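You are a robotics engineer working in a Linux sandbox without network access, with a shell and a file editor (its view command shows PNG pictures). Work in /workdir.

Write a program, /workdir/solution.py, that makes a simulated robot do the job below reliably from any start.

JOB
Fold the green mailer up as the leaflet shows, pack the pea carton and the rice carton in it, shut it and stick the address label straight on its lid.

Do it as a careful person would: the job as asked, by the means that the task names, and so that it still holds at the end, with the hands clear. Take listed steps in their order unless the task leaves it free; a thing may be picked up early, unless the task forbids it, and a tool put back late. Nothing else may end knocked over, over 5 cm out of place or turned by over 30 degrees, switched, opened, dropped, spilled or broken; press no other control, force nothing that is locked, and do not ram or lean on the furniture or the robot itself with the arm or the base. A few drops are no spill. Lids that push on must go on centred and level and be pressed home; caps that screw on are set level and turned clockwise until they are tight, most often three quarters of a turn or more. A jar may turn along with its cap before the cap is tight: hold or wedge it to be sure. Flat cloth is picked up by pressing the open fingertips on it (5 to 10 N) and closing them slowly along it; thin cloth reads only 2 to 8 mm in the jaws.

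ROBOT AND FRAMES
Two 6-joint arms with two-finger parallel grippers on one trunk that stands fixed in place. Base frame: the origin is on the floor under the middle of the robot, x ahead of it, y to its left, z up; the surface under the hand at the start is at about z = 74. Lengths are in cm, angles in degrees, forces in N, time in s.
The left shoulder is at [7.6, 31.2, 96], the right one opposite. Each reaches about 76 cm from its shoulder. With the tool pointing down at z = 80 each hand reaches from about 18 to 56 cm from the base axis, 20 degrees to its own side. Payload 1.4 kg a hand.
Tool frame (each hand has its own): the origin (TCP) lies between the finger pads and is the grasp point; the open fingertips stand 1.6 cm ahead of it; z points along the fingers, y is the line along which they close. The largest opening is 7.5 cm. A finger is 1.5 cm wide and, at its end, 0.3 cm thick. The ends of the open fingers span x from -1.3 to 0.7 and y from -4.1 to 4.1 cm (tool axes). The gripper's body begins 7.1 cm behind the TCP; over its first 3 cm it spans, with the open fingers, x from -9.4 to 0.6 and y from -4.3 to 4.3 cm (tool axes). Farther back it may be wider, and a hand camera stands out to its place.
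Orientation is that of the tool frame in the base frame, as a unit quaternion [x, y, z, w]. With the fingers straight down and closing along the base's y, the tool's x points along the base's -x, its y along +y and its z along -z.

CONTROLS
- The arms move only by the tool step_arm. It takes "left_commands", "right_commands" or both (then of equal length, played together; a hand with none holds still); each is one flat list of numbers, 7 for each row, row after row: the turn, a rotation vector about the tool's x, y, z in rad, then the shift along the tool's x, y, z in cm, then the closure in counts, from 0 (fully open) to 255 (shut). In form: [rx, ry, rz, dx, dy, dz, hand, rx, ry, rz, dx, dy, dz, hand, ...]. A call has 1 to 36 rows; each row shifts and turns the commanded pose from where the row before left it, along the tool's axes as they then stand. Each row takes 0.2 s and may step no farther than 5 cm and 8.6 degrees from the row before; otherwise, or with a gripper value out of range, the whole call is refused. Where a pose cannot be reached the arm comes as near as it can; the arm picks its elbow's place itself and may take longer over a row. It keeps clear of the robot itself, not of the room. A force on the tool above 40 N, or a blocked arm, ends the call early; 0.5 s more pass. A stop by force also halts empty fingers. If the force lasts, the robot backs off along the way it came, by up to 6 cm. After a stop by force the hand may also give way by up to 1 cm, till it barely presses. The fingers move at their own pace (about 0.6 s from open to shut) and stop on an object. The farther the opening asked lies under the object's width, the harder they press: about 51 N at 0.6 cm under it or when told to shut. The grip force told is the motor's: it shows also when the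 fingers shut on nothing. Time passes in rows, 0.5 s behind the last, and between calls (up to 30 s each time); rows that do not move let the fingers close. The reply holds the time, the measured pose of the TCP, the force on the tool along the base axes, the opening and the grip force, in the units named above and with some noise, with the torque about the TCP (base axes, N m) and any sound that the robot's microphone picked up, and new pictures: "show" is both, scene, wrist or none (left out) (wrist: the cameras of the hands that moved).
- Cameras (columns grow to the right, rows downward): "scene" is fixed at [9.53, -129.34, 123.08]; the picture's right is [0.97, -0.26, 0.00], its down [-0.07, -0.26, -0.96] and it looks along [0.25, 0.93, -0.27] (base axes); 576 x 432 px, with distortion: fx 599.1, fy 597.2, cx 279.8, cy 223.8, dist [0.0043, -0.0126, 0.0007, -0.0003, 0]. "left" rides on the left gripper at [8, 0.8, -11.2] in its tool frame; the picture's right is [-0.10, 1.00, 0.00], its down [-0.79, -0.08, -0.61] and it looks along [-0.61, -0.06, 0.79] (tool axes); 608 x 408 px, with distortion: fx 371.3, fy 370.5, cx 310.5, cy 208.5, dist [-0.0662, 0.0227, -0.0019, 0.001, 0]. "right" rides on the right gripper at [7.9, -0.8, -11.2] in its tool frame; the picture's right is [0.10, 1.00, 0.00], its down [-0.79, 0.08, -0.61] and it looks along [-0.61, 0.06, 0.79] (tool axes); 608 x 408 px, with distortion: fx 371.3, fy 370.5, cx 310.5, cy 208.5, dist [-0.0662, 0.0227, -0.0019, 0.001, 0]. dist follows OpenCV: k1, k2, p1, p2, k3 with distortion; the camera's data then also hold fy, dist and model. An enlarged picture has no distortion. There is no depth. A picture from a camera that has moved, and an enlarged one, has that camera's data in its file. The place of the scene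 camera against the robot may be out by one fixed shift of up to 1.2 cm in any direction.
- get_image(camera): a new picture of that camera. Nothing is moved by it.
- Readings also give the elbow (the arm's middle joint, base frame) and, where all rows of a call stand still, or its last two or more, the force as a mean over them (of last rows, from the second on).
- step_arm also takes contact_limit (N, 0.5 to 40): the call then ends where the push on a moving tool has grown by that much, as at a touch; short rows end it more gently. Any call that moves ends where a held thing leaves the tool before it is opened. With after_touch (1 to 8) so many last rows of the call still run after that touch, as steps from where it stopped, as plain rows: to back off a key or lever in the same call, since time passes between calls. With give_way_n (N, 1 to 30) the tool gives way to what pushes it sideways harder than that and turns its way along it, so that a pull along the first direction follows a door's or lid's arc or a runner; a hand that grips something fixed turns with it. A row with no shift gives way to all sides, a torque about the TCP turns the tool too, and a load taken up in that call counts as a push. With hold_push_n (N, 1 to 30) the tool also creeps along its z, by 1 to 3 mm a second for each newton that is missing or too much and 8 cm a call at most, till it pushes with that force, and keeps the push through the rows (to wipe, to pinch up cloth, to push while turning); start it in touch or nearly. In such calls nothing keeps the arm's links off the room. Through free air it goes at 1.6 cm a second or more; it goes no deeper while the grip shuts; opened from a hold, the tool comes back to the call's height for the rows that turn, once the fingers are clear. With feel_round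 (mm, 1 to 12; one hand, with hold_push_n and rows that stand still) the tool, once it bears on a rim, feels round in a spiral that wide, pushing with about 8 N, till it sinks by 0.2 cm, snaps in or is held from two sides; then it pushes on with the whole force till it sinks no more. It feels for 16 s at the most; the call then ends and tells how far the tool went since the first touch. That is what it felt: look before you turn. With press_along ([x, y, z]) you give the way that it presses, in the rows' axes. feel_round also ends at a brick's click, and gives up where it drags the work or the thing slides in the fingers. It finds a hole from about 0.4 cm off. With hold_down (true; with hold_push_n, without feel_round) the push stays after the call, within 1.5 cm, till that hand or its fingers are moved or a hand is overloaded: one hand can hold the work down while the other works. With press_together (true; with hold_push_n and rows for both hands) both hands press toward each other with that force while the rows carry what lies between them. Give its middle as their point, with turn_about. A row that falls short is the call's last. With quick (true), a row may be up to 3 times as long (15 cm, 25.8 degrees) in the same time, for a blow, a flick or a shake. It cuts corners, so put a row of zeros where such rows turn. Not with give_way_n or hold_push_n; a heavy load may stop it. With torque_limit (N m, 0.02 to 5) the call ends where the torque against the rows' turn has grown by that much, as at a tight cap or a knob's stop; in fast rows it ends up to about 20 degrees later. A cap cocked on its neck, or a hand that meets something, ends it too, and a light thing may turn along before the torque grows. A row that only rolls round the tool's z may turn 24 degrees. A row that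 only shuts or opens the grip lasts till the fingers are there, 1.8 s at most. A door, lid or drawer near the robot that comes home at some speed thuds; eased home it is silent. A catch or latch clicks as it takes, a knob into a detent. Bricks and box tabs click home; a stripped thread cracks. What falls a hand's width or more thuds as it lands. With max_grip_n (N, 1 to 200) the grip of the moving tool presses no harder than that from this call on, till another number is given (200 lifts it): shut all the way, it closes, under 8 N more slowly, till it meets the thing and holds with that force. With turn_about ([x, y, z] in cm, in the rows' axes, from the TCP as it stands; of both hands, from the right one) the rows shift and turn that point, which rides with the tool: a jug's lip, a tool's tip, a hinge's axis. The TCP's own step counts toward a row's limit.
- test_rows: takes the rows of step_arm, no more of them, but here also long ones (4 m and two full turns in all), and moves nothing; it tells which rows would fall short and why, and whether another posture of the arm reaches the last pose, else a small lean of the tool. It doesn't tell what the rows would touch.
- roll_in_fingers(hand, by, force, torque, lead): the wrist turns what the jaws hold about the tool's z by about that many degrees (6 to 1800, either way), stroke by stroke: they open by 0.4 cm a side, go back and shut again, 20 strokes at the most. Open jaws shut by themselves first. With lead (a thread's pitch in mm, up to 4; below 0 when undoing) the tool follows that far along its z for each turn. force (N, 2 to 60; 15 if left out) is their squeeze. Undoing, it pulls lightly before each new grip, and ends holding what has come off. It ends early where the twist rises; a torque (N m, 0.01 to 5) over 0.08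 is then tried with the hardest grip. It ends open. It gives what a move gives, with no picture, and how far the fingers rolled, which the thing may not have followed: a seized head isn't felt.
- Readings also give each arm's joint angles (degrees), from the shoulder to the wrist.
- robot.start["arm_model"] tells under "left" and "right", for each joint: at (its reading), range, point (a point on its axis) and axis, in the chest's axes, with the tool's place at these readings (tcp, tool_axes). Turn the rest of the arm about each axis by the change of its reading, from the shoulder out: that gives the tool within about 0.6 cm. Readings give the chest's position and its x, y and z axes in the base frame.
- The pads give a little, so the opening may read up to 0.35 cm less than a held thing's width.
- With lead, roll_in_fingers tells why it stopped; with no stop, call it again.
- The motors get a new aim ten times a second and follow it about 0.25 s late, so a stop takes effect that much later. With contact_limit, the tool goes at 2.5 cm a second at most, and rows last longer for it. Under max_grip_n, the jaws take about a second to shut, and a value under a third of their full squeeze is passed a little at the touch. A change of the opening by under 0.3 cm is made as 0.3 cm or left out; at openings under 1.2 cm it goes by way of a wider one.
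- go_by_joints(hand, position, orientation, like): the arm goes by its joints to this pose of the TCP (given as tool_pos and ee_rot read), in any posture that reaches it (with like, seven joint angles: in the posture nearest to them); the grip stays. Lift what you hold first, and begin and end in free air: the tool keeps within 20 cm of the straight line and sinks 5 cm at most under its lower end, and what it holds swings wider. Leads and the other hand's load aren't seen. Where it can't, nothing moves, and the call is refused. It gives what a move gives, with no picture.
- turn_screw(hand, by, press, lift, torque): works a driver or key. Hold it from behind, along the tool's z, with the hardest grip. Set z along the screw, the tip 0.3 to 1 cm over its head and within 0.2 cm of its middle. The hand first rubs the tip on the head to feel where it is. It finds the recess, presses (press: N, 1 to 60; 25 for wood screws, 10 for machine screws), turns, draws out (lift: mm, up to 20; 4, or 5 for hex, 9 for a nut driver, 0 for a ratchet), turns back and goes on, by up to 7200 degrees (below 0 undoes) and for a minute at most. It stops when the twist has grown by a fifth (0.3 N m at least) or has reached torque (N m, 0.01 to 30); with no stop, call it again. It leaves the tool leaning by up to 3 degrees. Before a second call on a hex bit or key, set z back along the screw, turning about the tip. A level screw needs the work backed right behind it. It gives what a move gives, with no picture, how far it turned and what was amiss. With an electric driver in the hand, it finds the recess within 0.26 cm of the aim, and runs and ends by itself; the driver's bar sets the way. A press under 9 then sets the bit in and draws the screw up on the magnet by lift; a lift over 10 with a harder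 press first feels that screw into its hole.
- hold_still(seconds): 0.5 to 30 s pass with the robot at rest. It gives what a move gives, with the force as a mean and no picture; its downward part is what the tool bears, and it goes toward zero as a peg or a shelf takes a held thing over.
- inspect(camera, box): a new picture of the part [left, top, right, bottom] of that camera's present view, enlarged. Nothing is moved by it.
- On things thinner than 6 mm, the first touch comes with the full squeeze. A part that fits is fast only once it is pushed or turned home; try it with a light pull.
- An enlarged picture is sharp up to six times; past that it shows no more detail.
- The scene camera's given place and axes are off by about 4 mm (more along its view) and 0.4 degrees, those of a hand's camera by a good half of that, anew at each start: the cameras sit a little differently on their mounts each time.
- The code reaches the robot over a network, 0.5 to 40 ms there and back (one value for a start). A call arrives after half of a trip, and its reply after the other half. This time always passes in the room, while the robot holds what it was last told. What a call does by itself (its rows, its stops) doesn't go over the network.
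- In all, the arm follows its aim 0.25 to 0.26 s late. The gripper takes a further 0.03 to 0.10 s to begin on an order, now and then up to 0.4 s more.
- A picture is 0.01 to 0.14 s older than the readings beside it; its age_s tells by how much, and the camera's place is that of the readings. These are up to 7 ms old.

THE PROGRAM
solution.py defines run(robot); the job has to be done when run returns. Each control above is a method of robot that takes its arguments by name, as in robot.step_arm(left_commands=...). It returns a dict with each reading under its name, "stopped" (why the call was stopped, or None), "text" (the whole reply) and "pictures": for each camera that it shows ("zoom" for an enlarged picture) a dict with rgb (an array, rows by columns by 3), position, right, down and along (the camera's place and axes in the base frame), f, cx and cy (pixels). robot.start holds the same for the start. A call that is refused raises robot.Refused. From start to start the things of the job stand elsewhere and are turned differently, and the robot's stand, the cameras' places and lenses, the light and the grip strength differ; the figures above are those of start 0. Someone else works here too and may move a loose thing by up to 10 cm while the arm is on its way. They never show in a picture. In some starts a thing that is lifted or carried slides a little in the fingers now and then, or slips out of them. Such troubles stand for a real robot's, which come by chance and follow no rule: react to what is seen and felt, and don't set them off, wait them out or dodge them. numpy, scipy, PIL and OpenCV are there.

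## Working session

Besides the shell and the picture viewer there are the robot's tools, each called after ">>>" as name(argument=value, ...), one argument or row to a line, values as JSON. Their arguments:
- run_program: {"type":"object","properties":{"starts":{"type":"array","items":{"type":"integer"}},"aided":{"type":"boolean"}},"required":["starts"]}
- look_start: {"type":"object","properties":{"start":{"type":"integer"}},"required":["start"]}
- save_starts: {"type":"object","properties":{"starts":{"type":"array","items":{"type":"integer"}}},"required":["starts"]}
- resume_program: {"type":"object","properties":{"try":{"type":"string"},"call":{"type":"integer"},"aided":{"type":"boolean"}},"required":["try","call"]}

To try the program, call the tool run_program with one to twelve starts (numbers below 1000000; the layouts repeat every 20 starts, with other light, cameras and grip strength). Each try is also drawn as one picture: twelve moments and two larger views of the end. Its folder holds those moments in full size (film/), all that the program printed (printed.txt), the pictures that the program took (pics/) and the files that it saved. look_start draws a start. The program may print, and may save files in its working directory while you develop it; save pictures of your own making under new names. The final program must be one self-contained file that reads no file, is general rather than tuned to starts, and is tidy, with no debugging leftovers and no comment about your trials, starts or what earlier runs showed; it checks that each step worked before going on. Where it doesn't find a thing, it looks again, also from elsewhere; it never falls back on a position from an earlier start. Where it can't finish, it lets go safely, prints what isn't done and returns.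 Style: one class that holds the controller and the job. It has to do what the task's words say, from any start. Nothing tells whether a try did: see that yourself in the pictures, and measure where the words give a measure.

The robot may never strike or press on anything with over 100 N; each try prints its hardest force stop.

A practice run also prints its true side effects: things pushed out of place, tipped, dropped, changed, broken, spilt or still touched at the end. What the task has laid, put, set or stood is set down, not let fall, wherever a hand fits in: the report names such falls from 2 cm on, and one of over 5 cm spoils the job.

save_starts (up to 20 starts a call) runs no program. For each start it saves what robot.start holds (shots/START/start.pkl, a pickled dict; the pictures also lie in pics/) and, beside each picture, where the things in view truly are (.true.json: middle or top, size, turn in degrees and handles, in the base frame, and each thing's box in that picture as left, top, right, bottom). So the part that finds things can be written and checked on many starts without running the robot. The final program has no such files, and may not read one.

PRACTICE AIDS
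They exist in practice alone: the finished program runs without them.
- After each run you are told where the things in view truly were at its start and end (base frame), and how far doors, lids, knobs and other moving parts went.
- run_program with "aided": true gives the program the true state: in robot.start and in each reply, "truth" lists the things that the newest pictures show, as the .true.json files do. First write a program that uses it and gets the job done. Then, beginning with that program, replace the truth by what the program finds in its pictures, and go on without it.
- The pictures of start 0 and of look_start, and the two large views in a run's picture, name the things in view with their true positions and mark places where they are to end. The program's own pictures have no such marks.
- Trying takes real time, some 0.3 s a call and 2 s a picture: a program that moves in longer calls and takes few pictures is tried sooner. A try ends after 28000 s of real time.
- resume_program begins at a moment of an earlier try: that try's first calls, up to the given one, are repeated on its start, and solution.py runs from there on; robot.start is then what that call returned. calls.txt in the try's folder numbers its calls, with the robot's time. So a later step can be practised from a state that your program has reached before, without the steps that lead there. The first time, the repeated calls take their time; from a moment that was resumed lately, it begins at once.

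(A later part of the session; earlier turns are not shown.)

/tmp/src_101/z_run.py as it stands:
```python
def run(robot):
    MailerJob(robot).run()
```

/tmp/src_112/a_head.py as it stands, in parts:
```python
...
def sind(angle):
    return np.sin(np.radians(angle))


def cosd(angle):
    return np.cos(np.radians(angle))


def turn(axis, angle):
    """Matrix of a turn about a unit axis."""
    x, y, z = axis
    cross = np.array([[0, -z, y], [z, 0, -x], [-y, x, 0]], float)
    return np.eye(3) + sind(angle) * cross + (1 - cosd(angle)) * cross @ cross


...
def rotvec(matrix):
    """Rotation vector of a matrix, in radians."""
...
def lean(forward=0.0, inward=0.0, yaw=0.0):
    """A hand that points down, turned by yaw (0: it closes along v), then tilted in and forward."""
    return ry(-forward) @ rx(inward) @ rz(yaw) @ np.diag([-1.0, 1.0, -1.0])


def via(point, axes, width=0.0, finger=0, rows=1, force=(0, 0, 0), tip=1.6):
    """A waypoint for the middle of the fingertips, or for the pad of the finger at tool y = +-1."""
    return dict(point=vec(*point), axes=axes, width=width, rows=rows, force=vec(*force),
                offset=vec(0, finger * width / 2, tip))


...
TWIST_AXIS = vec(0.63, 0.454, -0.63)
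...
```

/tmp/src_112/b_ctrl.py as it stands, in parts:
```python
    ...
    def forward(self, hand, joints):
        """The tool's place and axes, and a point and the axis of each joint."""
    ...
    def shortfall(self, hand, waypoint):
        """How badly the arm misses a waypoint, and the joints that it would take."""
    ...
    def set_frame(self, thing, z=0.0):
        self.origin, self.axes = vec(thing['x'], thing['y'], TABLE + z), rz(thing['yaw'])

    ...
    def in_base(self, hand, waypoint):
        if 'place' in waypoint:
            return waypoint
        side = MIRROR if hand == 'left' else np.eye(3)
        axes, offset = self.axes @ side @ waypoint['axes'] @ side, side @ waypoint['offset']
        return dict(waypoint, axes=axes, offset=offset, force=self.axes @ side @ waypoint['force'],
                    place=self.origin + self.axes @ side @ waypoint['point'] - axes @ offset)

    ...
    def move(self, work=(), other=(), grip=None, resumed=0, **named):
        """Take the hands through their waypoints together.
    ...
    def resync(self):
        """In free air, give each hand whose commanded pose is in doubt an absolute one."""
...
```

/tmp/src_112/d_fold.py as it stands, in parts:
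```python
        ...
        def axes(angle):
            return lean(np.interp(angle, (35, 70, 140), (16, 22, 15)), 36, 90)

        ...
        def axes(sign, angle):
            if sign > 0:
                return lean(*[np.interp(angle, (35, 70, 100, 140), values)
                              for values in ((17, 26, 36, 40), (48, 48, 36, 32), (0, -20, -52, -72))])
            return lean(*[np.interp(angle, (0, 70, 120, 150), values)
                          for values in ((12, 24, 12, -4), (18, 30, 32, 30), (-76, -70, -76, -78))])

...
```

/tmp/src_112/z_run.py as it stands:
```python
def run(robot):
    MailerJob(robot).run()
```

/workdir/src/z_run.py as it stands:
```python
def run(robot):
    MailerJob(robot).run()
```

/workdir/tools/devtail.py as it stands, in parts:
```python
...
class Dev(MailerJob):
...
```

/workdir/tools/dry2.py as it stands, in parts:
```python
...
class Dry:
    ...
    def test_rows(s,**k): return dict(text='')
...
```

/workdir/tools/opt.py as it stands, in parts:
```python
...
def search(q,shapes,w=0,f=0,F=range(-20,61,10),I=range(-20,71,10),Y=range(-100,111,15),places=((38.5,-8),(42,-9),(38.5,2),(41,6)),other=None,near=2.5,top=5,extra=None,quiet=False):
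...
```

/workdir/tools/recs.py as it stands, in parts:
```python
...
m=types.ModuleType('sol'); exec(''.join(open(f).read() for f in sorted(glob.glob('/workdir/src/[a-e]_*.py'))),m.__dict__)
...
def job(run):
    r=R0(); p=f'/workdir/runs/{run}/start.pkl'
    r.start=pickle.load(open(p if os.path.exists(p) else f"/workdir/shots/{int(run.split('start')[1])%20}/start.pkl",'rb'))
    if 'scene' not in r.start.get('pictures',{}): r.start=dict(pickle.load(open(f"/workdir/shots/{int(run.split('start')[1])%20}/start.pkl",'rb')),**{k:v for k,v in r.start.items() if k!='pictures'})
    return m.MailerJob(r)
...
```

View /workdir/runs/112_start128/film.png

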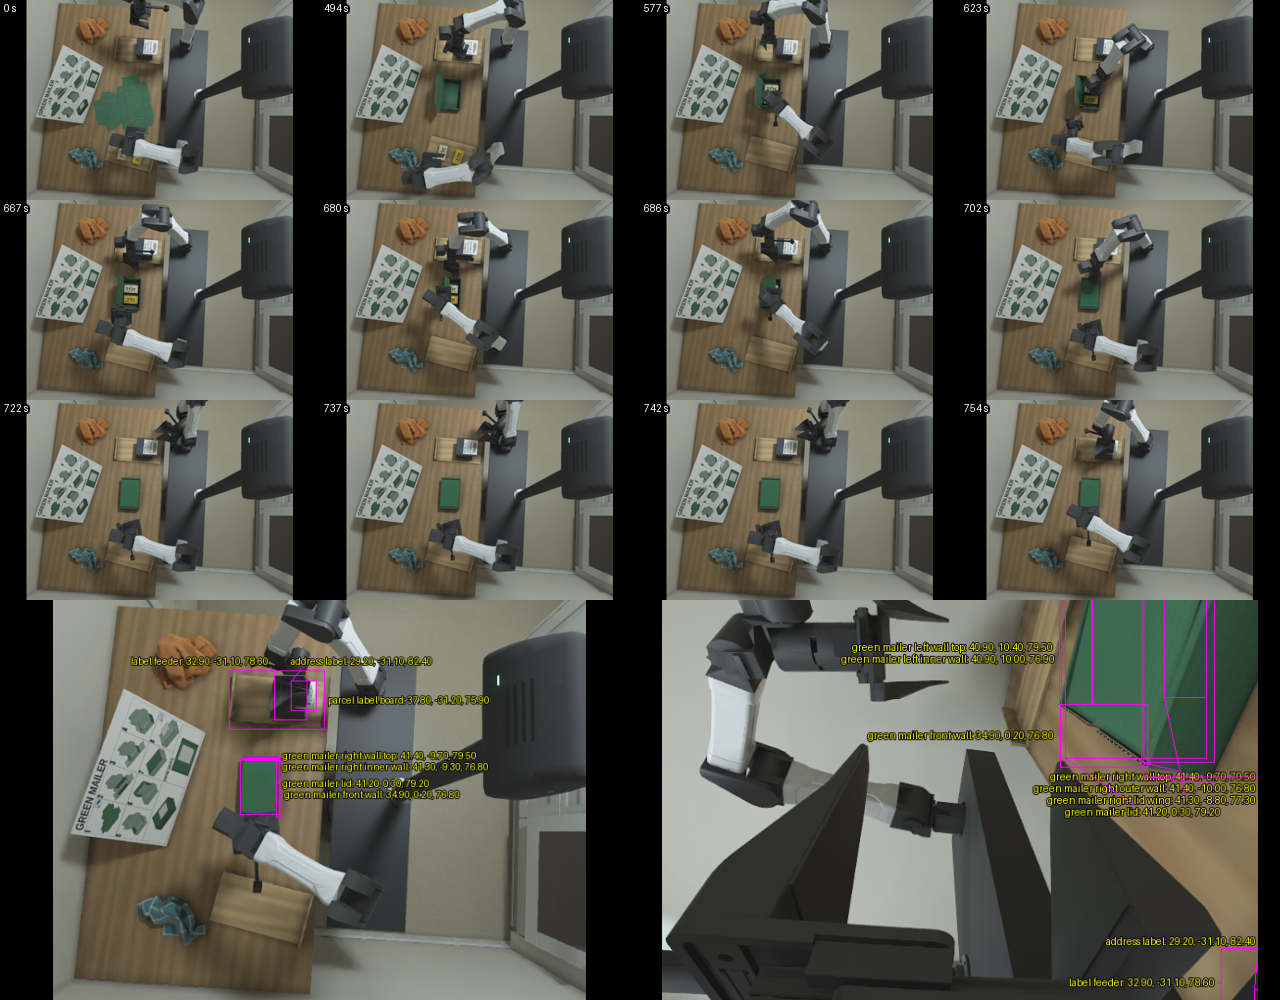

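```bash
cd /workdir; grep -E "^\[(344|347|367)\]" runs/112_start128/log.txt | cut -c1-600; sed -n 328,348p runs/112_start128/calls.txt | cut -c1-260; cat tools/recs.py; cat tools/devtail.py | head -150
```

```text
[344]   move R[-2.8 -1.6  6.4] d[0. 0. 0.] F[1 1 0] w7.47g0 a0 right hand out of reach, approached as far as the arm can: row 1 (row 1: the arm would meet the robot's body;  
[344]   peel_label R[-2.8 -1.6  6.4] d[0. 0. 0.] F[1 1 0] w7.47g0 a0 right hand out of reach, approached as far as the arm can: row 1 (row 1: the arm would meet the robot's body;  
[347]   stick_label L[ -4.1 -24.9  17. ] d[0. 0. 0.] F[2 0 0] w7.47g0 a0 R[-15.5 -33.2  19.8] d[0. 0. 0.] F[ 0 -2  3] w7.47g0 a0 right hand out of reach, approached as far as the arm can: row 2 (row 2: the arm would meet the robot's body;  
[367]    STOP stopped in row 3 (right hand): the arm was blocked (forearm on the robot's body); the commanded pose is now the measured one
[367]   stick_label L[ -4.1 -25.   17. ] d[0. 0. 0.] F[0 0 1] w7.47g0 a0 R[-15.4 -33.7  19.6] d[0. 0. 0.] F[0 0 0] w7.47g0 a0 right hand out of reach, approached as far as the arm can: row 2 (row 2: the arm would meet the robot's body;  stopped in row 3 (right hand): the arm was blocked (forearm on the robot's body); the commanded pose is now th 
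[367] RAISED stopped in row 3 (right hand): the arm was blocked (forearm on the robot's body); the commanded pose is now the measured one
328 712.7 s step_arm
329 712.8 s get_image
330 713.3 s test_rows
331 713.3 s test_rows
332 713.3 s test_rows
333 713.3 s test_rows
334 713.3 s test_rows
335 713.3 s test_rows
336 713.3 s test_rows
337 713.4 s test_rows
338 713.4 s test_rows
339 713.4 s test_rows
340 713.4 s test_rows
341 713.4 s test_rows
342 713.4 s test_rows
343 719.4 s step_arm
344 720.2 s step_arm
345 720.2 s get_image
346 722.4 s step_arm
347 723.4 s step_arm
348 729.6 s step_arm
import sys,pickle,glob,types,re,os; sys.path.insert(0,'/workdir/tools')
import numpy as np, cv2
np.set_printoptions(precision=2,suppress=True,linewidth=200)
m=types.ModuleType('sol'); exec(''.join(open(f).read() for f in sorted(glob.glob('/workdir/src/[a-e]_*.py'))),m.__dict__)
def recs(run):
    o=[]; f=open(f'/workdir/runs/{run}/rec.pkl','rb')
    while 1:
        try: o.append(pickle.load(f))
        except EOFError: return o
class R0: 
    class Refused(Exception): pass
def job(run):
    r=R0(); p=f'/workdir/runs/{run}/start.pkl'
    r.start=pickle.load(open(p if os.path.exists(p) else f"/workdir/shots/{int(run.split('start')[1])%20}/start.pkl",'rb'))
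    if 'scene' not in r.start.get('pictures',{}): r.start=dict(pickle.load(open(f"/workdir/shots/{int(run.split('start')[1])%20}/start.pkl",'rb')),**{k:v for k,v in r.start.items() if k!='pictures'})
    return m.MailerJob(r)
def img(v): return cv2.imdecode(v['jpg'],1)[...,::-1]
def views(j,r,cal=True):
    if cal: j.edge=24 if r['step']!='survey' else None; j.calibration=r['cal'].copy(); j.covariance=r['cov'].copy(); j.gain=dict(r['gain'])
    o=[]
    for v in r['views']:
        j.reading=dict(j.reading,**v['reading']); w=j.view(v['camera'],dict(v['pic'],rgb=img(v))); w['rgb']=img(v); o.append(w)
    return o
def und(v,rec):
    p=rec['pic']; im=img(rec)
    return cv2.undistort(im,v['lens'],np.array(p['dist'],float)) if np.any(p.get('dist',0)) else im.copy()
def draw(j,v,rec,kind,state,col=(255,0,255),im=None):
    im=und(v,rec) if im is None else im
    for a,o,f in j.faces(kind,state): cv2.polylines(im,[j.project(v,f[0]@a.T+o).astype('i4')],True,col,1)
    return im
def sheet(ims,path,cols=3,size=(456,306)):
    ims=[cv2.resize(np.ascontiguousarray(i),size,interpolation=cv2.INTER_AREA) for i in ims]; ims+=[ims[0]*0]*(-len(ims)%cols)
    cv2.imwrite(path,np.vstack([np.hstack(ims[i:i+cols]) for i in range(0,len(ims),cols)])[...,::-1])
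import pickle, time, traceback
np.set_printoptions(precision=2, suppress=True, linewidth=200)
SHORT = {'front wall': 'front', 'back wall': 'back', 'tuck flap': 'flap', 'outer wall': 'wall', 'wall top': 'top', 'inner wall': 'inner', 'lid wing': 'wing'}
def abbr(n): return {'front': 'fw', 'back': 'bw', 'lid': 'lid', 'flap': 'tf'}.get(n) or ''.join(w[0] for w in n.replace('wing', 'G').split())
class Spy:
    def __init__(s, robot): s.r = robot; s.start = robot.start; s.Refused = robot.Refused; s.n = 0; s.T = {}; s.fresh = set(); s.take(robot.start); s.pic = None; s.trace = False
    def take(s, r):
        for t in r.get('truth') or []: s.T[t['name']] = t; s.fresh.add(t['name'])
    def __getattr__(s, name):
        def call(**k):
            if name == 'step_arm' and s.trace: k['show'] = 'scene'
            r = getattr(s.r, name)(**k); s.n += 1
            if name == 'step_arm' and s.trace: s.fresh = set(); s.take(r)
            elif name in ('get_image', 'inspect'): s.take(r); s.pic = list(r['pictures'].values())[0]
            else: s.fresh = set()
            if r.get('stopped'): s.log('   STOP', r['stopped'][:130])
            if name == 'test_rows': print('TEST', r['text'][:150], file=open('tests.txt', 'a'))
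            return r
        return call
class Dev(MailerJob):
    SNAP = set(); SPLIT = set(); TRACE = set(); told = {}
    def __init__(s, robot):
        s.snaps = []; s.logf = open('log.txt', 'w'); s.nrec = 0; s.depth = 0; s.stepname = 'survey'; s.last_views = []; s.t0 = time.time(); s.rec = open('rec.pkl', 'wb')
        spy = Spy(robot); spy.log = lambda *a: print(f'[{spy.n}]', *a, file=s.logf, flush=True); pickle.dump({k: v for k, v in robot.start.items() if k != 'truth'}, open('start.pkl', 'wb'))
        if 'left_tool_pos' not in robot.start or 'pictures' not in robot.start or 'scene' not in robot.start['pictures']:
            r = spy.hold_still(seconds=0.5); p = spy.get_image(camera='scene'); spy.start = dict(robot.start, **{k: v for k, v in r.items() if k not in ('pictures', 'arm_model')}); spy.start['pictures'] = p['pictures']
        super().__init__(spy)
    def log(s, *a): print(f'[{s.robot.n}]', *a, file=s.logf, flush=True)
    def truth(s):
        T = s.robot.T; o = {}
        if 'green mailer' not in T: return None
        m = T['green mailer']; o = dict(x=m['centre'][0], y=m['centre'][1], yaw=(m['yaw'] + 270) % 360 - 180, tilt=m.get('tilt', 0))
        for n, t in T.items():
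            if 'now' in t and n.startswith('green mailer '):
                k = n[13:]
                for a, b in SHORT.items(): k = k.replace(a, b)
                o[k] = t['now']; o[k + '?'] = n not in s.robot.fresh
        return o
    def angles(s):
        t = s.truth()
        return ' '.join(f"{abbr(k)}={t[k]:.0f}{'?' * t[k + '?']}" for k in PANELS if k in t and abs(t[k]) > 2.5) + f" | {t['x']} {t['y']} {t['yaw']:.0f}" if t else ''
    def view(s, camera, picture=None):
        v = super().view(camera, picture); p = picture or s.robot.pic; v['rgb'] = p['rgb']
        v['rec'] = dict(camera=camera, pic={k: x for k, x in p.items() if k != 'rgb'}, jpg=cv2.imencode('.jpg', p['rgb'][..., ::-1], [1, 96])[1], reading={k: x for k, x in s.reading.items() if k.startswith(('left_', 'right_'))}, force={h: s.aim[h]['force'] for h in HANDS})
        return v
    def record(s, what, views, **k):
        pickle.dump(dict(what=what, step=s.stepname, n=s.robot.n, views=[v['rec'] for v in views], T=dict(s.robot.T), truth=s.truth(), cal=s.calibration, cov=s.covariance, gain=dict(s.gain), **k), s.rec); s.rec.flush()
    def see_mailer(s, views, angles, *a, **k):
        before = dict(s.mailer); s.record('mailer', views, angles=angles, a=a, k=k, before=before); ok = super().see_mailer(views, angles, *a, **k); t = s.truth(); m = s.mailer
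        e = f"err {m['x'] - t['x']:.2f} {m['y'] - t['y']:.2f} {m['yaw'] - t['yaw']:.1f}" if t else f"at {m['x']:.1f} {m['y']:.1f} {m['yaw']:.1f}"
        s.log('LOOK', ok, e, ' '.join(f"{abbr(n)}={m.get(n, 0):.0f}" for n in [*angles, 'base']), '|| true', s.angles())
        if not k.get('learn'): s.shot(views[-1]['rgb'], s.stepname)
        return ok
    def see_thing(s, views, kind, guess, *a):
        r = super().see_thing(views, kind, guess, *a); s.record('thing', views, kind=kind, guess=guess, a=a); s.thing(kind, r); return r
    def thing(s, kind, r):
        t = s.robot.T.get({'label': 'address label'}.get(kind, kind + ' carton'))
        if r and t:
            c = vec(r['x'], r['y'], TABLE + r['z']) + (kind == 'label') * (rz(r['yaw']) @ ry(r.get('pitch', 0)) @ vec(1.55, 0, 0))
            s.log('THING', kind, 'err', c - t['centre'], round((r['yaw'] - t['yaw'] - 90 * (kind == 'label') + 90) % 180 - 90, 1), 'true', t['centre'], t['yaw'], t.get('tilt'), {k: round(r[k], 1) for k in ('pitch', 'roll', 'bend') if k in r})
        else: s.log('THING', kind, r and {k: round(float(x), 1) for k, x in r.items()}, t and t['centre'])
    def fit(s, views, kind, state, free, learn=False):
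        r = super().fit(views, kind, state, free, learn)
        if 'pitch' in free: s.record('held', views, kind=kind, guess=state, free=free); s.thing(kind, r[0]); s.log('  doubt', {k: round(x, 2) for k, x in r[1].items()}, r[2]); s.shot(views[0 if kind == 'label' else 1]['rgb'], 'held')
        return r
    def find_table_edge(s, views): x = super().find_table_edge(views); s.record('edge', views); s.log('EDGE', x); return x
    def news(s):
        t = s.truth(); o = []
        if not t: return ''
        for k, v in t.items():
            if k[-1] != '?' and abs(v - s.told.get(k, 0)) >= (0.3 if k in 'xy' else 2 if k == 'yaw' else 4): s.told[k] = v; o.append(f"{k if k in ('x', 'y', 'yaw', 'tilt') else abbr(k)}={v:.{int(k in 'xy')}f}")
        for k in ('pea carton', 'rice carton', 'address label', 'label feeder'):
            c = s.robot.T.get(k, {}).get('centre')
            if c and np.linalg.norm(vec(*c) - s.told.setdefault(k, c)) > 0.6: s.told[k] = c; o.append(f"{k[:4]}{c}{s.robot.T[k]['yaw']}/{s.robot.T[k].get('tilt', '')}")
        return '>> ' + ' '.join(o) if o else ''
    def move(s, work=(), other=(), tag=None, **k):
        fr = traceback.extract_stack(limit=3); outer = tag is None; tag = tag or (fr[-2].name if fr[-2].name not in ('both', 'press') else fr[-3].name + '.' + fr[-2].name)
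        s.robot.trace = tag not in ('park.both',) and (s.TRACE is True or s.stepname.split()[0] in s.TRACE)
        if outer and tag in s.SPLIT and not any(h in k for h in HANDS):
            for i in range(max(len(work), len(other))): s.move(work[i:i + 1], other[i:i + 1], tag=tag, **k); s.snap(tag)
            return
        try: super().move(work, other, **k)
        finally:
            hs = [h for h in HANDS if k.get(h) or (work and h == s.work) or (other and h == s.other)]
            def one(h):
                want = s.local(h, s.aim[h]['place'] + s.aim[h]['axes'] @ s.aim[h]['offset']); F = s.local(h, s.origin + s.reading[h + '_wrist_force'])
                return f"{h[0].upper()}{np.round(s.tip(h), 1)} d{np.round(s.tip(h) - want, 1)} F{np.round(F).astype(int)} w{s.width(h):.2f}g{s.reading[h + '_grasp_force']:.0f} a{np.degrees(np.linalg.norm(rotvec(s.pose(h)[1] @ s.aim[h]['axes'].T))):.0f}"
            extra = [l[:110] for l in s.reading['text'].split('\n') if any(w in l for w in ('reach', 'short', 'heard', 'stopped', 'thud'))]
            s.log(' ', tag, *[one(h) for h in hs], *extra, s.news())
            if tag in s.SNAP: s.snap(tag)
    def snap(s, tag, size=20, camera='scene'):
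        if camera == 'scene': s.zoom(s.origin + s.axes @ vec(0, 0, 5), size)
        else: s.robot.get_image(camera=camera)
        s.shot(s.robot.pic['rgb'], tag); n = s.news(); n and s.log('    ', n)
    def shot(s, im, tag):
        im = cv2.resize(im, (384, 280), interpolation=cv2.INTER_AREA); im = (255 * (im / 255.) ** 0.75).astype('u1'); cv2.putText(im, f'{s.robot.n} {tag}', (5, 18), 0, 0.6, (255, 255, 0), 2)
        s.snaps.append(im); k = (len(s.snaps) - 1) // 20; ims = s.snaps[20 * k:]; ims = ims + [im * 0] * (-len(ims) % 5)
        cv2.imwrite(f'sheet{k}.jpg', np.vstack([np.hstack(ims[i:i + 5]) for i in range(0, len(ims), 5)])[..., ::-1])
    def state(s): return dict(calibration=s.calibration.round(3).tolist(), spread=s.covariance.round(5).tolist(), gain={k: v.round(3).tolist() for k, v in s.gain.items()}, mailer={k: round(float(v), 2) for k, v in s.mailer.items()}, found={n: {k: round(float(v), 2) for k, v in f.items()} for n, f in s.found.items()}, edge=s.edge, work=s.work)
    def restore(s, d):
        s.calibration = vec(*d['calibration']); s.covariance = np.array(d['spread']) + 1e-4 * np.eye(len(SPREAD)); s.gain = {k: vec(*v) for k, v in d['gain'].items()}; s.mailer = d['mailer']; s.found = d['found']; s.edge = d['edge']; s.use(d['work']); s.set_frame(s.mailer)
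        for h in HANDS: s.restart(h)
        s.resync()
    def succeeds(s, step, arguments, attempt):
        s.stepname = step.__name__ + ''.join(' ' + str(a)[0] for a in arguments[:1]); k = [(b, c) for a, b, c, d in MailerJob.steps(s)].index((step, arguments))
        if attempt == 0 and k == 0: s.log('CAL', s.calibration, '\n sd', np.sqrt(np.diag(s.covariance)))
        pickle.dump(dict(n=s.robot.n, k=k, attempt=attempt, state=s.state()), open(f'state{k}_{attempt}.pkl', 'wb')); s.log('STEP', k, s.stepname, attempt, 't', s.reading['clock'], 'real', round(time.time() - s.t0))
        try: ok = step(*arguments, attempt)
        except (RuntimeError, s.robot.Refused) as e:
            s.log('RAISED', str(e)[:200]); s.snap('raised'); ok = False; s.retreat(); s.look()
        s.log('DONE' if ok else 'FAILED', s.stepname, s.angles())
        if not ok: print('FAILED', s.stepname, attempt, s.robot.n)
        return ok
    FIRST, LAST, TRIES = 0, 99, 9
    def steps(s): return [(a, b, c, min(d, s.TRIES + 2 * (b == s.place_blank))) for a, b, c, d in super().steps()[s.FIRST:s.LAST + 1]]
```

```bash
cd /workdir; cat runs/112_start128/tests.txt | head -14; for r in runs/112_start*; do echo $r $(grep -c . $r/tests.txt 2>/dev/null) $(grep "THING label" $r/log.txt | head -1 | cut -c1-90); done; python3 - <<'E'
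import json,glob
for i in range(20):
    d=json.load(open(glob.glob(f'/workdir/shots/{i}/pics/*scene*.true.json')[0]))
    d=d if isinstance(d,list) else d.get('things',d)
    o={t['name']:t for t in d}
    l=o.get('address label') or o.get('label feeder')
    print(i,l['name'],l.get('centre'),l.get('yaw'))
E
```

```text
TEST right hand would fall short: row 2, 3, 4 (row 2: the arm would meet the robot's body; short by 10.1 cm and 1.0 degrees; another posture of the arm rea
TEST right hand would fall short: row 2, 3, 4 (row 2: the arm would meet the robot's body; short by 8.4 cm and 0.0 degrees; another posture of the arm reac
TEST right hand would fall short: row 2, 3 (row 2: the arm would meet the robot's body; short by 5.1 cm and 0.0 degrees; another posture of the arm reaches
TEST right hand would fall short: row 2, 3 (row 2: the arm would meet the robot's body; short by 4.9 cm and 0.0 degrees; another posture of the arm reaches
TEST right hand would fall short: row 2, 3 (row 2: the arm would meet the robot's body; short by 4.0 cm and 0.0 degrees; another posture of the arm reaches
TEST right hand would fall short: row 2 (row 2: the arm would meet the robot's body; short by 3.9 cm and 0.0 degrees; another posture of the arm reaches th
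TEST right hand would fall short: row 2 (row 2: the arm would meet the robot's body; short by 3.8 cm and 0.0 degrees; another posture of the arm reaches th
TEST right hand would fall short: row 2, 3 (row 2: the arm would meet the robot's body; short by 2.8 cm and 0.0 degrees; another posture of the arm reaches
TEST right hand would fall short: row 2, 3 (row 2: the arm would meet the robot's body; short by 2.2 cm and 0.0 degrees; another posture of the arm reaches
TEST right hand would fall short: row 2, 3 (row 2: the arm would meet the robot's body; short by 5.3 cm and 0.0 degrees; another posture of the arm reaches
TEST right hand would fall short: row 2, 3 (row 2: the arm would meet the robot's body; short by 3.6 cm and 0.0 degrees; another posture of the arm reaches
TEST right hand would fall short: row 2, 3 (row 2: the arm would meet the robot's body; short by 5.6 cm and 0.0 degrees; another posture of the arm reaches
TEST right hand would fall short: row 1, 2, 3, 4 (row 1: joint 4 at its end (1 is at the shoulder); short by 11.6 cm and 150.0 degrees; no clear posture re
TEST right hand would fall short: row 1, 2, 3, 4 (row 1: the arm would meet the robot's body; short by 0.3 cm and 1.0 degrees; another posture of the arm r
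runs/112_start121 1 [34] THING label err [-0.25 -0.24 0.06] -0.3 true [38.3, -44.3, 82.4] -71.0 0 {}
runs/112_start122 [34] THING label err [ 0.09 -0.14 0.06] 0.4 true [46.7, -54.3, 82.4] -76.0 0 {}
runs/112_start123 1 [34] THING label err [-0.26 -0.27 0.08] -0.7 true [44.4, -45.4, 82.4] -83.0 0 {}
runs/112_start125 1 [34] THING label err [-0.23 -0.15 -0.03] 0.1 true [40.7, -31.2, 82.4] -94.0 0 {}
runs/112_start128 26 [36] THING label err [-0.06 -0.12 0.04] 0.2 true [29.2, -31.1, 82.4] -91.0 0 {}
runs/112_start129 1 [34] THING label err [-0.26 -0.15 0.07] -0.3 true [34.0, -52.8, 82.4] -65.0 0 {}
runs/112_start132 1 [34] THING label err [-0.16 -0.26 0.06] -0.5 true [48.2, -39.6, 82.4] -85.0 0 {}
runs/112_start133 1 [34] THING label err [-0.36 -0.1 0.08] -0.2 true [36.0, -38.4, 82.4] -79.0 0 {}
runs/112_start134 1 [34] THING label err [-0.71 -0.31 0.01] 0.0 true [31.7, -35.3, 82.4] -71.0 0 {}
runs/112_start136 [34] THING label err [-0.18 -0.42 0.07] -0.6 true [42.6, -47.6, 82.4] -83.0 0 {}
runs/112_start138 1 [36] THING label err [-0.16 -0.31 0.06] 0.3 true [31.6, -37.1, 82.4] -79.0 0 {}
runs/112_start139 1 [34] THING label err [-0.17 -0.34 0.05] -0.0 true [36.8, -31.3, 82.4] -93.0 0 {}
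0 address label [36.8, -44.4, 82.4] -67.0
1 address label [38.3, -44.3, 82.4] -71.0
2 address label [46.7, -54.3, 82.4] -76.0
3 address label [44.4, -45.5, 82.4] -83.0
4 address label [36.8, -47.6, 82.4] -98.0
5 address label [40.6, -31.2, 82.4] -94.0
6 address label [34.8, -32.7, 82.4] -98.0
7 address label [36.1, -44.1, 82.4] -85.0
8 address label [29.2, -31.1, 82.4] -91.0
9 address label [34.0, -52.8, 82.4] -65.0
10 address label [40.6, -35.3, 82.4] -80.0
11 address label [39.5, -47.9, 82.4] -90.0
12 address label [48.2, -39.6, 82.4] -85.0
13 address label [36.0, -38.4, 82.4] -79.0
14 address label [31.7, -35.3, 82.4] -71.0
15 address label [39.0, -48.1, 82.4] -83.0
16 address label [42.6, -47.6, 82.4] -83.0
17 address label [38.2, -43.4, 82.4] -81.0
18 address label [31.6, -37.1, 82.4] -79.0
19 address label [36.8, -31.3, 82.4] -93.0
```

```bash
cd /workdir; cat tools/mk2.sh; sed -n 150,220p tools/devtail.py; cat > /tmp/g.py <<'E'
import sys; sys.path.insert(0,'/workdir/tools')
from recs import *
j=job('112_start128')
lab=dict(x=27.65,y=-31.1,yaw=-1); j.set_frame(lab,8.4)
print(np.degrees(j.chain['right']['range']).T)
for f in (45,35,25):
  for i,y in ((27,-90),(36,-90),(45,-90),(54,-90),(40,90),(55,90),(70,90),(-27,90),(-40,90),(-55,90),(-55,-90)):
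    ax=m.lean(f,i,y); low=-1.4/np.tan(np.radians(f)); w=min((1.4-low)/m.sind(f),7.5); v=-2.2*np.sign(i)
    o=[]
    for p in (m.via((-5,v,low),ax,w,np.sign(y)),m.via((-0.8,v,0.8),ax)):
        s,q=j.shortfall('right',p); pts=j.forward('right',q)[2]
        o.append(f"{s:.1f} {np.degrees(q).round().astype(int)} w{pts[3].round().astype(int)}")
    print(f,i,y,*o)
E
python3 /tmp/g.py
```

```text
#!/bin/bash
# mk2.sh final | mk2.sh dev "<statements on j>" | mk2.sh exp file
cd /workdir
if [ $1 = final ]; then cat src/[a-e]_*.py src/z_run.py > solution.py
elif [ $1 = exp ]; then (cat src/[a-e]_*.py tools/devtail.py $2) > solution.py; else
(cat src/[a-e]_*.py tools/devtail.py; echo "def run(robot):"; echo "    j = Dev(robot)"; echo "    ${2:-pass}"; echo "    j.run(); j.log('END', j.reading['clock'])") > solution.py; fi
python3 -m pyflakes solution.py 2>/dev/null || python3 -c "import ast;ast.parse(open('solution.py').read())"
[[-148.  -88.    2.  -88.    2. -118.]
 [ 173.  118.  175.   88.  178.  118.]]
45 27 -90 0.0 [-63  10 156  24  40  12] w[ 14 -46 100] 0.0 [-56   7 155  18  39  24] w[ 17 -45 101]
45 36 -90 0.0 [-62  21 147  35  38   2] w[ 17 -50  98] 0.0 [-56  19 145  30  36  13] w[ 19 -49  99]
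45 45 -90 0.0 [-61  32 138  46  38  -7] w[ 19 -53  95] 0.0 [-55  30 136  43  35   2] w[ 22 -52  97]
45 54 -90 0.0 [-58  42 129  57  38 -15] w[ 22 -55  92] 0.0 [-53  40 126  56  34  -9] w[ 24 -55  94]
45 40 90 8.8 [ -35  -41  172   30   52 -115] w[ 12 -34 104] 6.9 [ -36  -35  172   17   45 -115] w[ 12 -35 104]
45 55 90 13.1 [ -40  -36  172   24   46 -115] w[ 12 -35 104] 11.3 [ -41  -26  172   13   38 -115] w[ 13 -36 103]
45 70 90 17.5 [ -43  -26  172   21   40 -115] w[ 13 -36 103] 15.5 [ -45  -15  171    8   31 -115] w[ 14 -37 102]
45 -27 90 0.0 [ 59   7 160  20 141 -16] w[ 15 -16 100] 0.0 [ 51   5 158  14 141 -28] w[ 17 -17 101]
45 -40 90 0.0 [ 57  24 147  35 143  -1] w[ 18 -11  97] 0.0 [ 51  22 145  31 145 -12] w[ 21 -12  98]
45 -55 90 0.0 [ 54  41 131  55 143  14] w[23 -7 92] 0.0 [ 49  40 129  54 147   8] w[26 -8 94]
45 -55 -90 12.0 [ 34 -35 172  27 134 115] w[ 13 -26 104] 10.9 [ 37 -26 172  11 144 115] w[ 13 -25 103]
35 27 -90 0.0 [-55   7 153  25  47  25] w[ 17 -46 101] 0.0 [-51   6 151  25  47  31] w[ 19 -45 102]
35 36 -90 0.0 [-56  19 145  34  44  16] w[ 19 -49  99] 0.0 [-52  17 143  34  43  21] w[ 21 -49 100]
35 45 -90 0.0 [-56  30 136  44  42   7] w[ 21 -52  96] 0.0 [-52  28 134  45  41  11] w[ 23 -52  98]
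35 54 -90 0.0 [-55  41 127  55  41  -2] w[ 24 -55  93] 0.0 [-51  39 125  56  39   2] w[ 25 -54  95]
35 40 90 6.9 [ -34  -31  168   26   52 -115] w[ 14 -35 105] 6.0 [ -33  -27  165   25   49 -115] w[ 15 -36 105]
35 55 90 11.3 [ -38  -22  165   26   46 -115] w[ 15 -37 104] 10.3 [ -37  -19  162   26   43 -115] w[ 16 -38 105]
35 70 90 15.5 [ -41  -13  162   26   41 -115] w[ 16 -39 104] 14.5 [ -41  -11  160   25   37 -115] w[ 17 -40 104]
35 -27 90 0.0 [ 50   5 156  22 133 -29] w[ 17 -16 101] 0.0 [ 46   3 154  22 133 -35] w[ 19 -17 102]
35 -40 90 0.0 [ 52  22 144  35 138 -15] w[ 21 -12  98] 0.0 [ 48  20 142  35 139 -20] w[ 22 -12  99]
35 -55 90 0.0 [ 50  40 130  53 140   1] w[25 -7 93] 0.0 [ 47  38 128  54 142  -3] w[26 -8 94]
35 -55 -90 10.2 [ 33 -23 167  25 135 115] w[ 15 -24 104] 9.3 [ 33 -20 164  25 138 115] w[ 16 -23 105]
25 27 -90 0.0 [-48  11 148  27  54  35] w[ 20 -46 101] 0.0 [-47   6 146  33  54  37] w[ 21 -46 103]
25 36 -90 0.0 [-50  21 141  35  50  27] w[ 22 -49  99] 0.0 [-49  17 139  40  50  28] w[ 23 -49 101]
25 45 -90 0.0 [-51  32 133  44  47  18] w[ 24 -52  96] 0.0 [-50  28 131  48  46  20] w[ 25 -52  99]
25 54 -90 0.0 [-51  42 124  54  45  10] w[ 26 -54  93] 0.0 [-50  38 123  58  44  11] w[ 27 -54  95]
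25 40 90 5.4 [ -31  -15  160   28   53 -115] w[ 18 -37 105] 5.0 [ -31  -17  156   35   52 -115] w[ 19 -38 107]
25 55 90 9.5 [ -35   -7  157   29   47 -115] w[ 19 -39 104] 9.2 [ -35  -10  153   36   46 -115] w[ 20 -40 106]
25 70 90 13.6 [ -39    1  154   31   42 -115] w[ 20 -42 103] 13.2 [ -39   -3  150   37   40 -115] w[ 21 -42 105]
25 -27 90 0.0 [ 43   8 151  24 126 -39] w[ 21 -16 101] 0.0 [ 42   4 148  30 126 -41] w[ 21 -16 104]
25 -40 90 0.0 [ 46  24 140  35 132 -26] w[ 23 -12  98] 0.0 [ 45  20 139  40 133 -28] w[ 24 -12 100]
25 -55 90 0.0 [ 47  42 127  52 137 -11] w[27 -8 93] 0.0 [ 46  38 126  56 138 -12] w[28 -8 95]
25 -55 -90 8.5 [ 31  -8 158  28 134 115] w[ 19 -22 104] 8.2 [ 31 -11 154  35 135 115] w[ 20 -22 106]
```

```bash
cd /workdir; cat > /tmp/e1.py <<'E'
def run(robot):
    j = Dev(robot); j.resync(); out = open('grid.txt', 'w')
    j.set_frame(dict(x=40, y=0, yaw=0)); j.move(right=[via((-3, -26, 19), lean(10, 0, 20), 7.5)])
    j.set_frame(dict(x=27.65, y=-31.1, yaw=-1), 8.4); j.move(right=[via((-2, -3, 18), lean(15, 10, -40), 7.5)]); j.resync()
    for lab in (dict(x=27.65, y=-31.1, yaw=-1), dict(x=26, y=-31, yaw=-1), dict(x=28, y=-28, yaw=-10), dict(x=27, y=-36, yaw=15)):
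        j.set_frame(lab, 8.4); print(lab, file=out)
        for f in (45, 35, 25):
            row = []
            for i in (27, 36, 45, 54):
                for v in (-2.2, -3.3):
                    ax = lean(f, i, -90); low = -1.4 * cosd(f) / sind(f); w = min((1.4 - low) / sind(f), 7.5)
                    way = [via((-3.3, -7.5, 8), ax, w, -1), via((-3.3, -7.5, low), ax, w, -1), via((-1.95, v, low), ax, w, -1), via((-0.8, v, 1), turn(TWIST_AXIS, -17) @ ax), via((-2, v, 8), ax)]
                    rows, (place, axes) = [], j.sent['right']
                    for goal in (j.in_base('right', p) for p in way):
                        rows += [*rotvec(axes.T @ goal['axes']), *axes.T @ (goal['place'] - place), 0]; place, axes = goal['place'], goal['axes']
                    t = robot.test_rows(right_commands=[float(x) for x in rows])['text']
                    mm = re.search(r'short: row ([\d, ]+) \(row \d+: (.{22}).*?short by ([\d.]+)', t)
                    row.append(f"{i}/{v}:" + (f"{mm.group(1).replace(', ', '')}{'B' if 'meet' in mm.group(2) else mm.group(2)[:7]}{mm.group(3)}" if mm else 'ok'))
            print(f, *row, file=out, flush=True)
E
tools/mk2.sh exp /tmp/e1.py
```

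```text
(no output)
```

>>> run_program(
  starts=[8],
  aided=true,
)

```text
start 8: the program ran to its end; ended at 8 s after 100 calls; force stops 0; side effects: none; picture: runs/113_start8/film.png
truly, at the start (base frame, cm): green mailer middle [37.6, 8.3, 74.1], turned -75.0 degrees; pea carton middle [43.3, 40.2, 76.3], turned 82.0 degrees; green mailer inside top [38.0, 8.4, 74.3], turned -75.0 degrees; rice carton middle [32.5, 42.3, 76.3], turned 75.0 degrees; address label middle [29.2, -31.1, 82.4], turned -91.0 degrees; label feeder middle [32.9, -31.2, 78.6], turned -91.0 degrees; parcel label board middle [37.8, -31.3, 75.9], turned -91.0 degrees; parcel goods board middle [37.9, 41.3, 75.9], turned 79.0 degrees; green mailer left inner wall middle [32.8, 26.6, 74.1], turned to 0.0 degrees (shut 90.0, open 0.0); green mailer right inner wall middle [42.4, -10.0, 74.1], turned to 0.0 degrees (shut 90.0, open 0.0); green mailer left wall top middle [33.5, 23.8, 74.1], turned to 0.0 degrees (shut 90.0, open 0.0); green mailer right front ear middle [32.4, -6.2, 74.1], turned to -0.0 degrees (shut 90.0, open 0.0); green mailer right wall top middle [41.7, -7.1, 74.1], turned to 0.0 degrees (shut 90.0, open 0.0); green mailer left front ear middle [26.0, 18.4, 74.1], turned to -0.0 degrees (shut 90.0, open 0.0); green mailer left outer wall middle [34.3, 20.9, 74.1], turned to 0.0 degrees (shut 90.0, open 0.0); green mailer right outer wall middle [40.9, -4.2, 74.1], turned to 0.0 degrees (shut 90.0, open 0.0)
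truly, at the end (base frame, cm): green mailer middle [37.6, 8.3, 74.1], turned -75.0 degrees; pea carton middle [43.3, 40.2, 76.3], turned 82.0 degrees; green mailer inside top [38.0, 8.4, 74.3], turned -75.0 degrees; rice carton middle [32.5, 42.3, 76.3], turned 75.0 degrees; address label middle [29.2, -31.1, 82.4], turned -91.0 degrees; label feeder middle [32.9, -31.2, 78.6], turned -91.0 degrees; parcel goods board middle [37.9, 41.3, 75.9], turned 79.0 degrees; parcel label board middle [37.8, -31.3, 75.9], turned -91.0 degrees; green mailer left inner wall middle [32.8, 26.6, 74.1], turned to 0.0 degrees (shut 90.0, open 0.0); green mailer left wall top middle [33.5, 23.8, 74.1], turned to 0.0 degrees (shut 90.0, open 0.0); green mailer right front ear middle [32.4, -6.2, 74.1], turned to -0.0 degrees (shut 90.0, open 0.0); green mailer left front ear middle [26.0, 18.4, 74.1], turned to -0.0 degrees (shut 90.0, open 0.0); green mailer left outer wall middle [34.3, 20.9, 74.1], turned to 0.0 degrees (shut 90.0, open 0.0); green mailer right inner wall middle [42.4, -10.0, 74.1], turned to 0.0 degrees (shut 90.0, open 0.0); green mailer right wall top middle [41.7, -7.1, 74.1], turned to 0.0 degrees (shut 90.0, open 0.0); green mailer left back ear middle [42.8, 22.8, 74.1], turned to 0.0 degrees (shut 90.0, open 0.0)
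truly, parts that move: green mailer left inner wall turns from 90 (shut) to 0 (open) degrees: 0 at the start, 0 to 0 on the way, 0 at the end; green mailer right inner wall turns from 90 (shut) to 0 (open) degrees: 0 at the start, 0 to 0 on the way, 0 at the end; green mailer left wall top turns from 90 (shut) to 0 (open) degrees: 0 at the start, 0 to 0 on the way, 0 at the end; green mailer right front ear turns from 90 (shut) to 0 (open) degrees: -0 at the start, -0 to -0 on the way, -0 at the end; green mailer right wall top turns from 90 (shut) to 0 (open) degrees: 0 at the start, 0 to 0 on the way, 0 at the end; green mailer left front ear turns from 90 (shut) to 0 (open) degrees: -0 at the start, -0 to -0 on the way, -0 at the end; green mailer left outer wall turns from 90 (shut) to 0 (open) degrees: 0 at the start, 0 to 0 on the way, 0 at the end; green mailer right outer wall turns from 90 (shut) to 0 (open) degrees: 0 at the start, 0 to 0 on the way, 0 at the end
```

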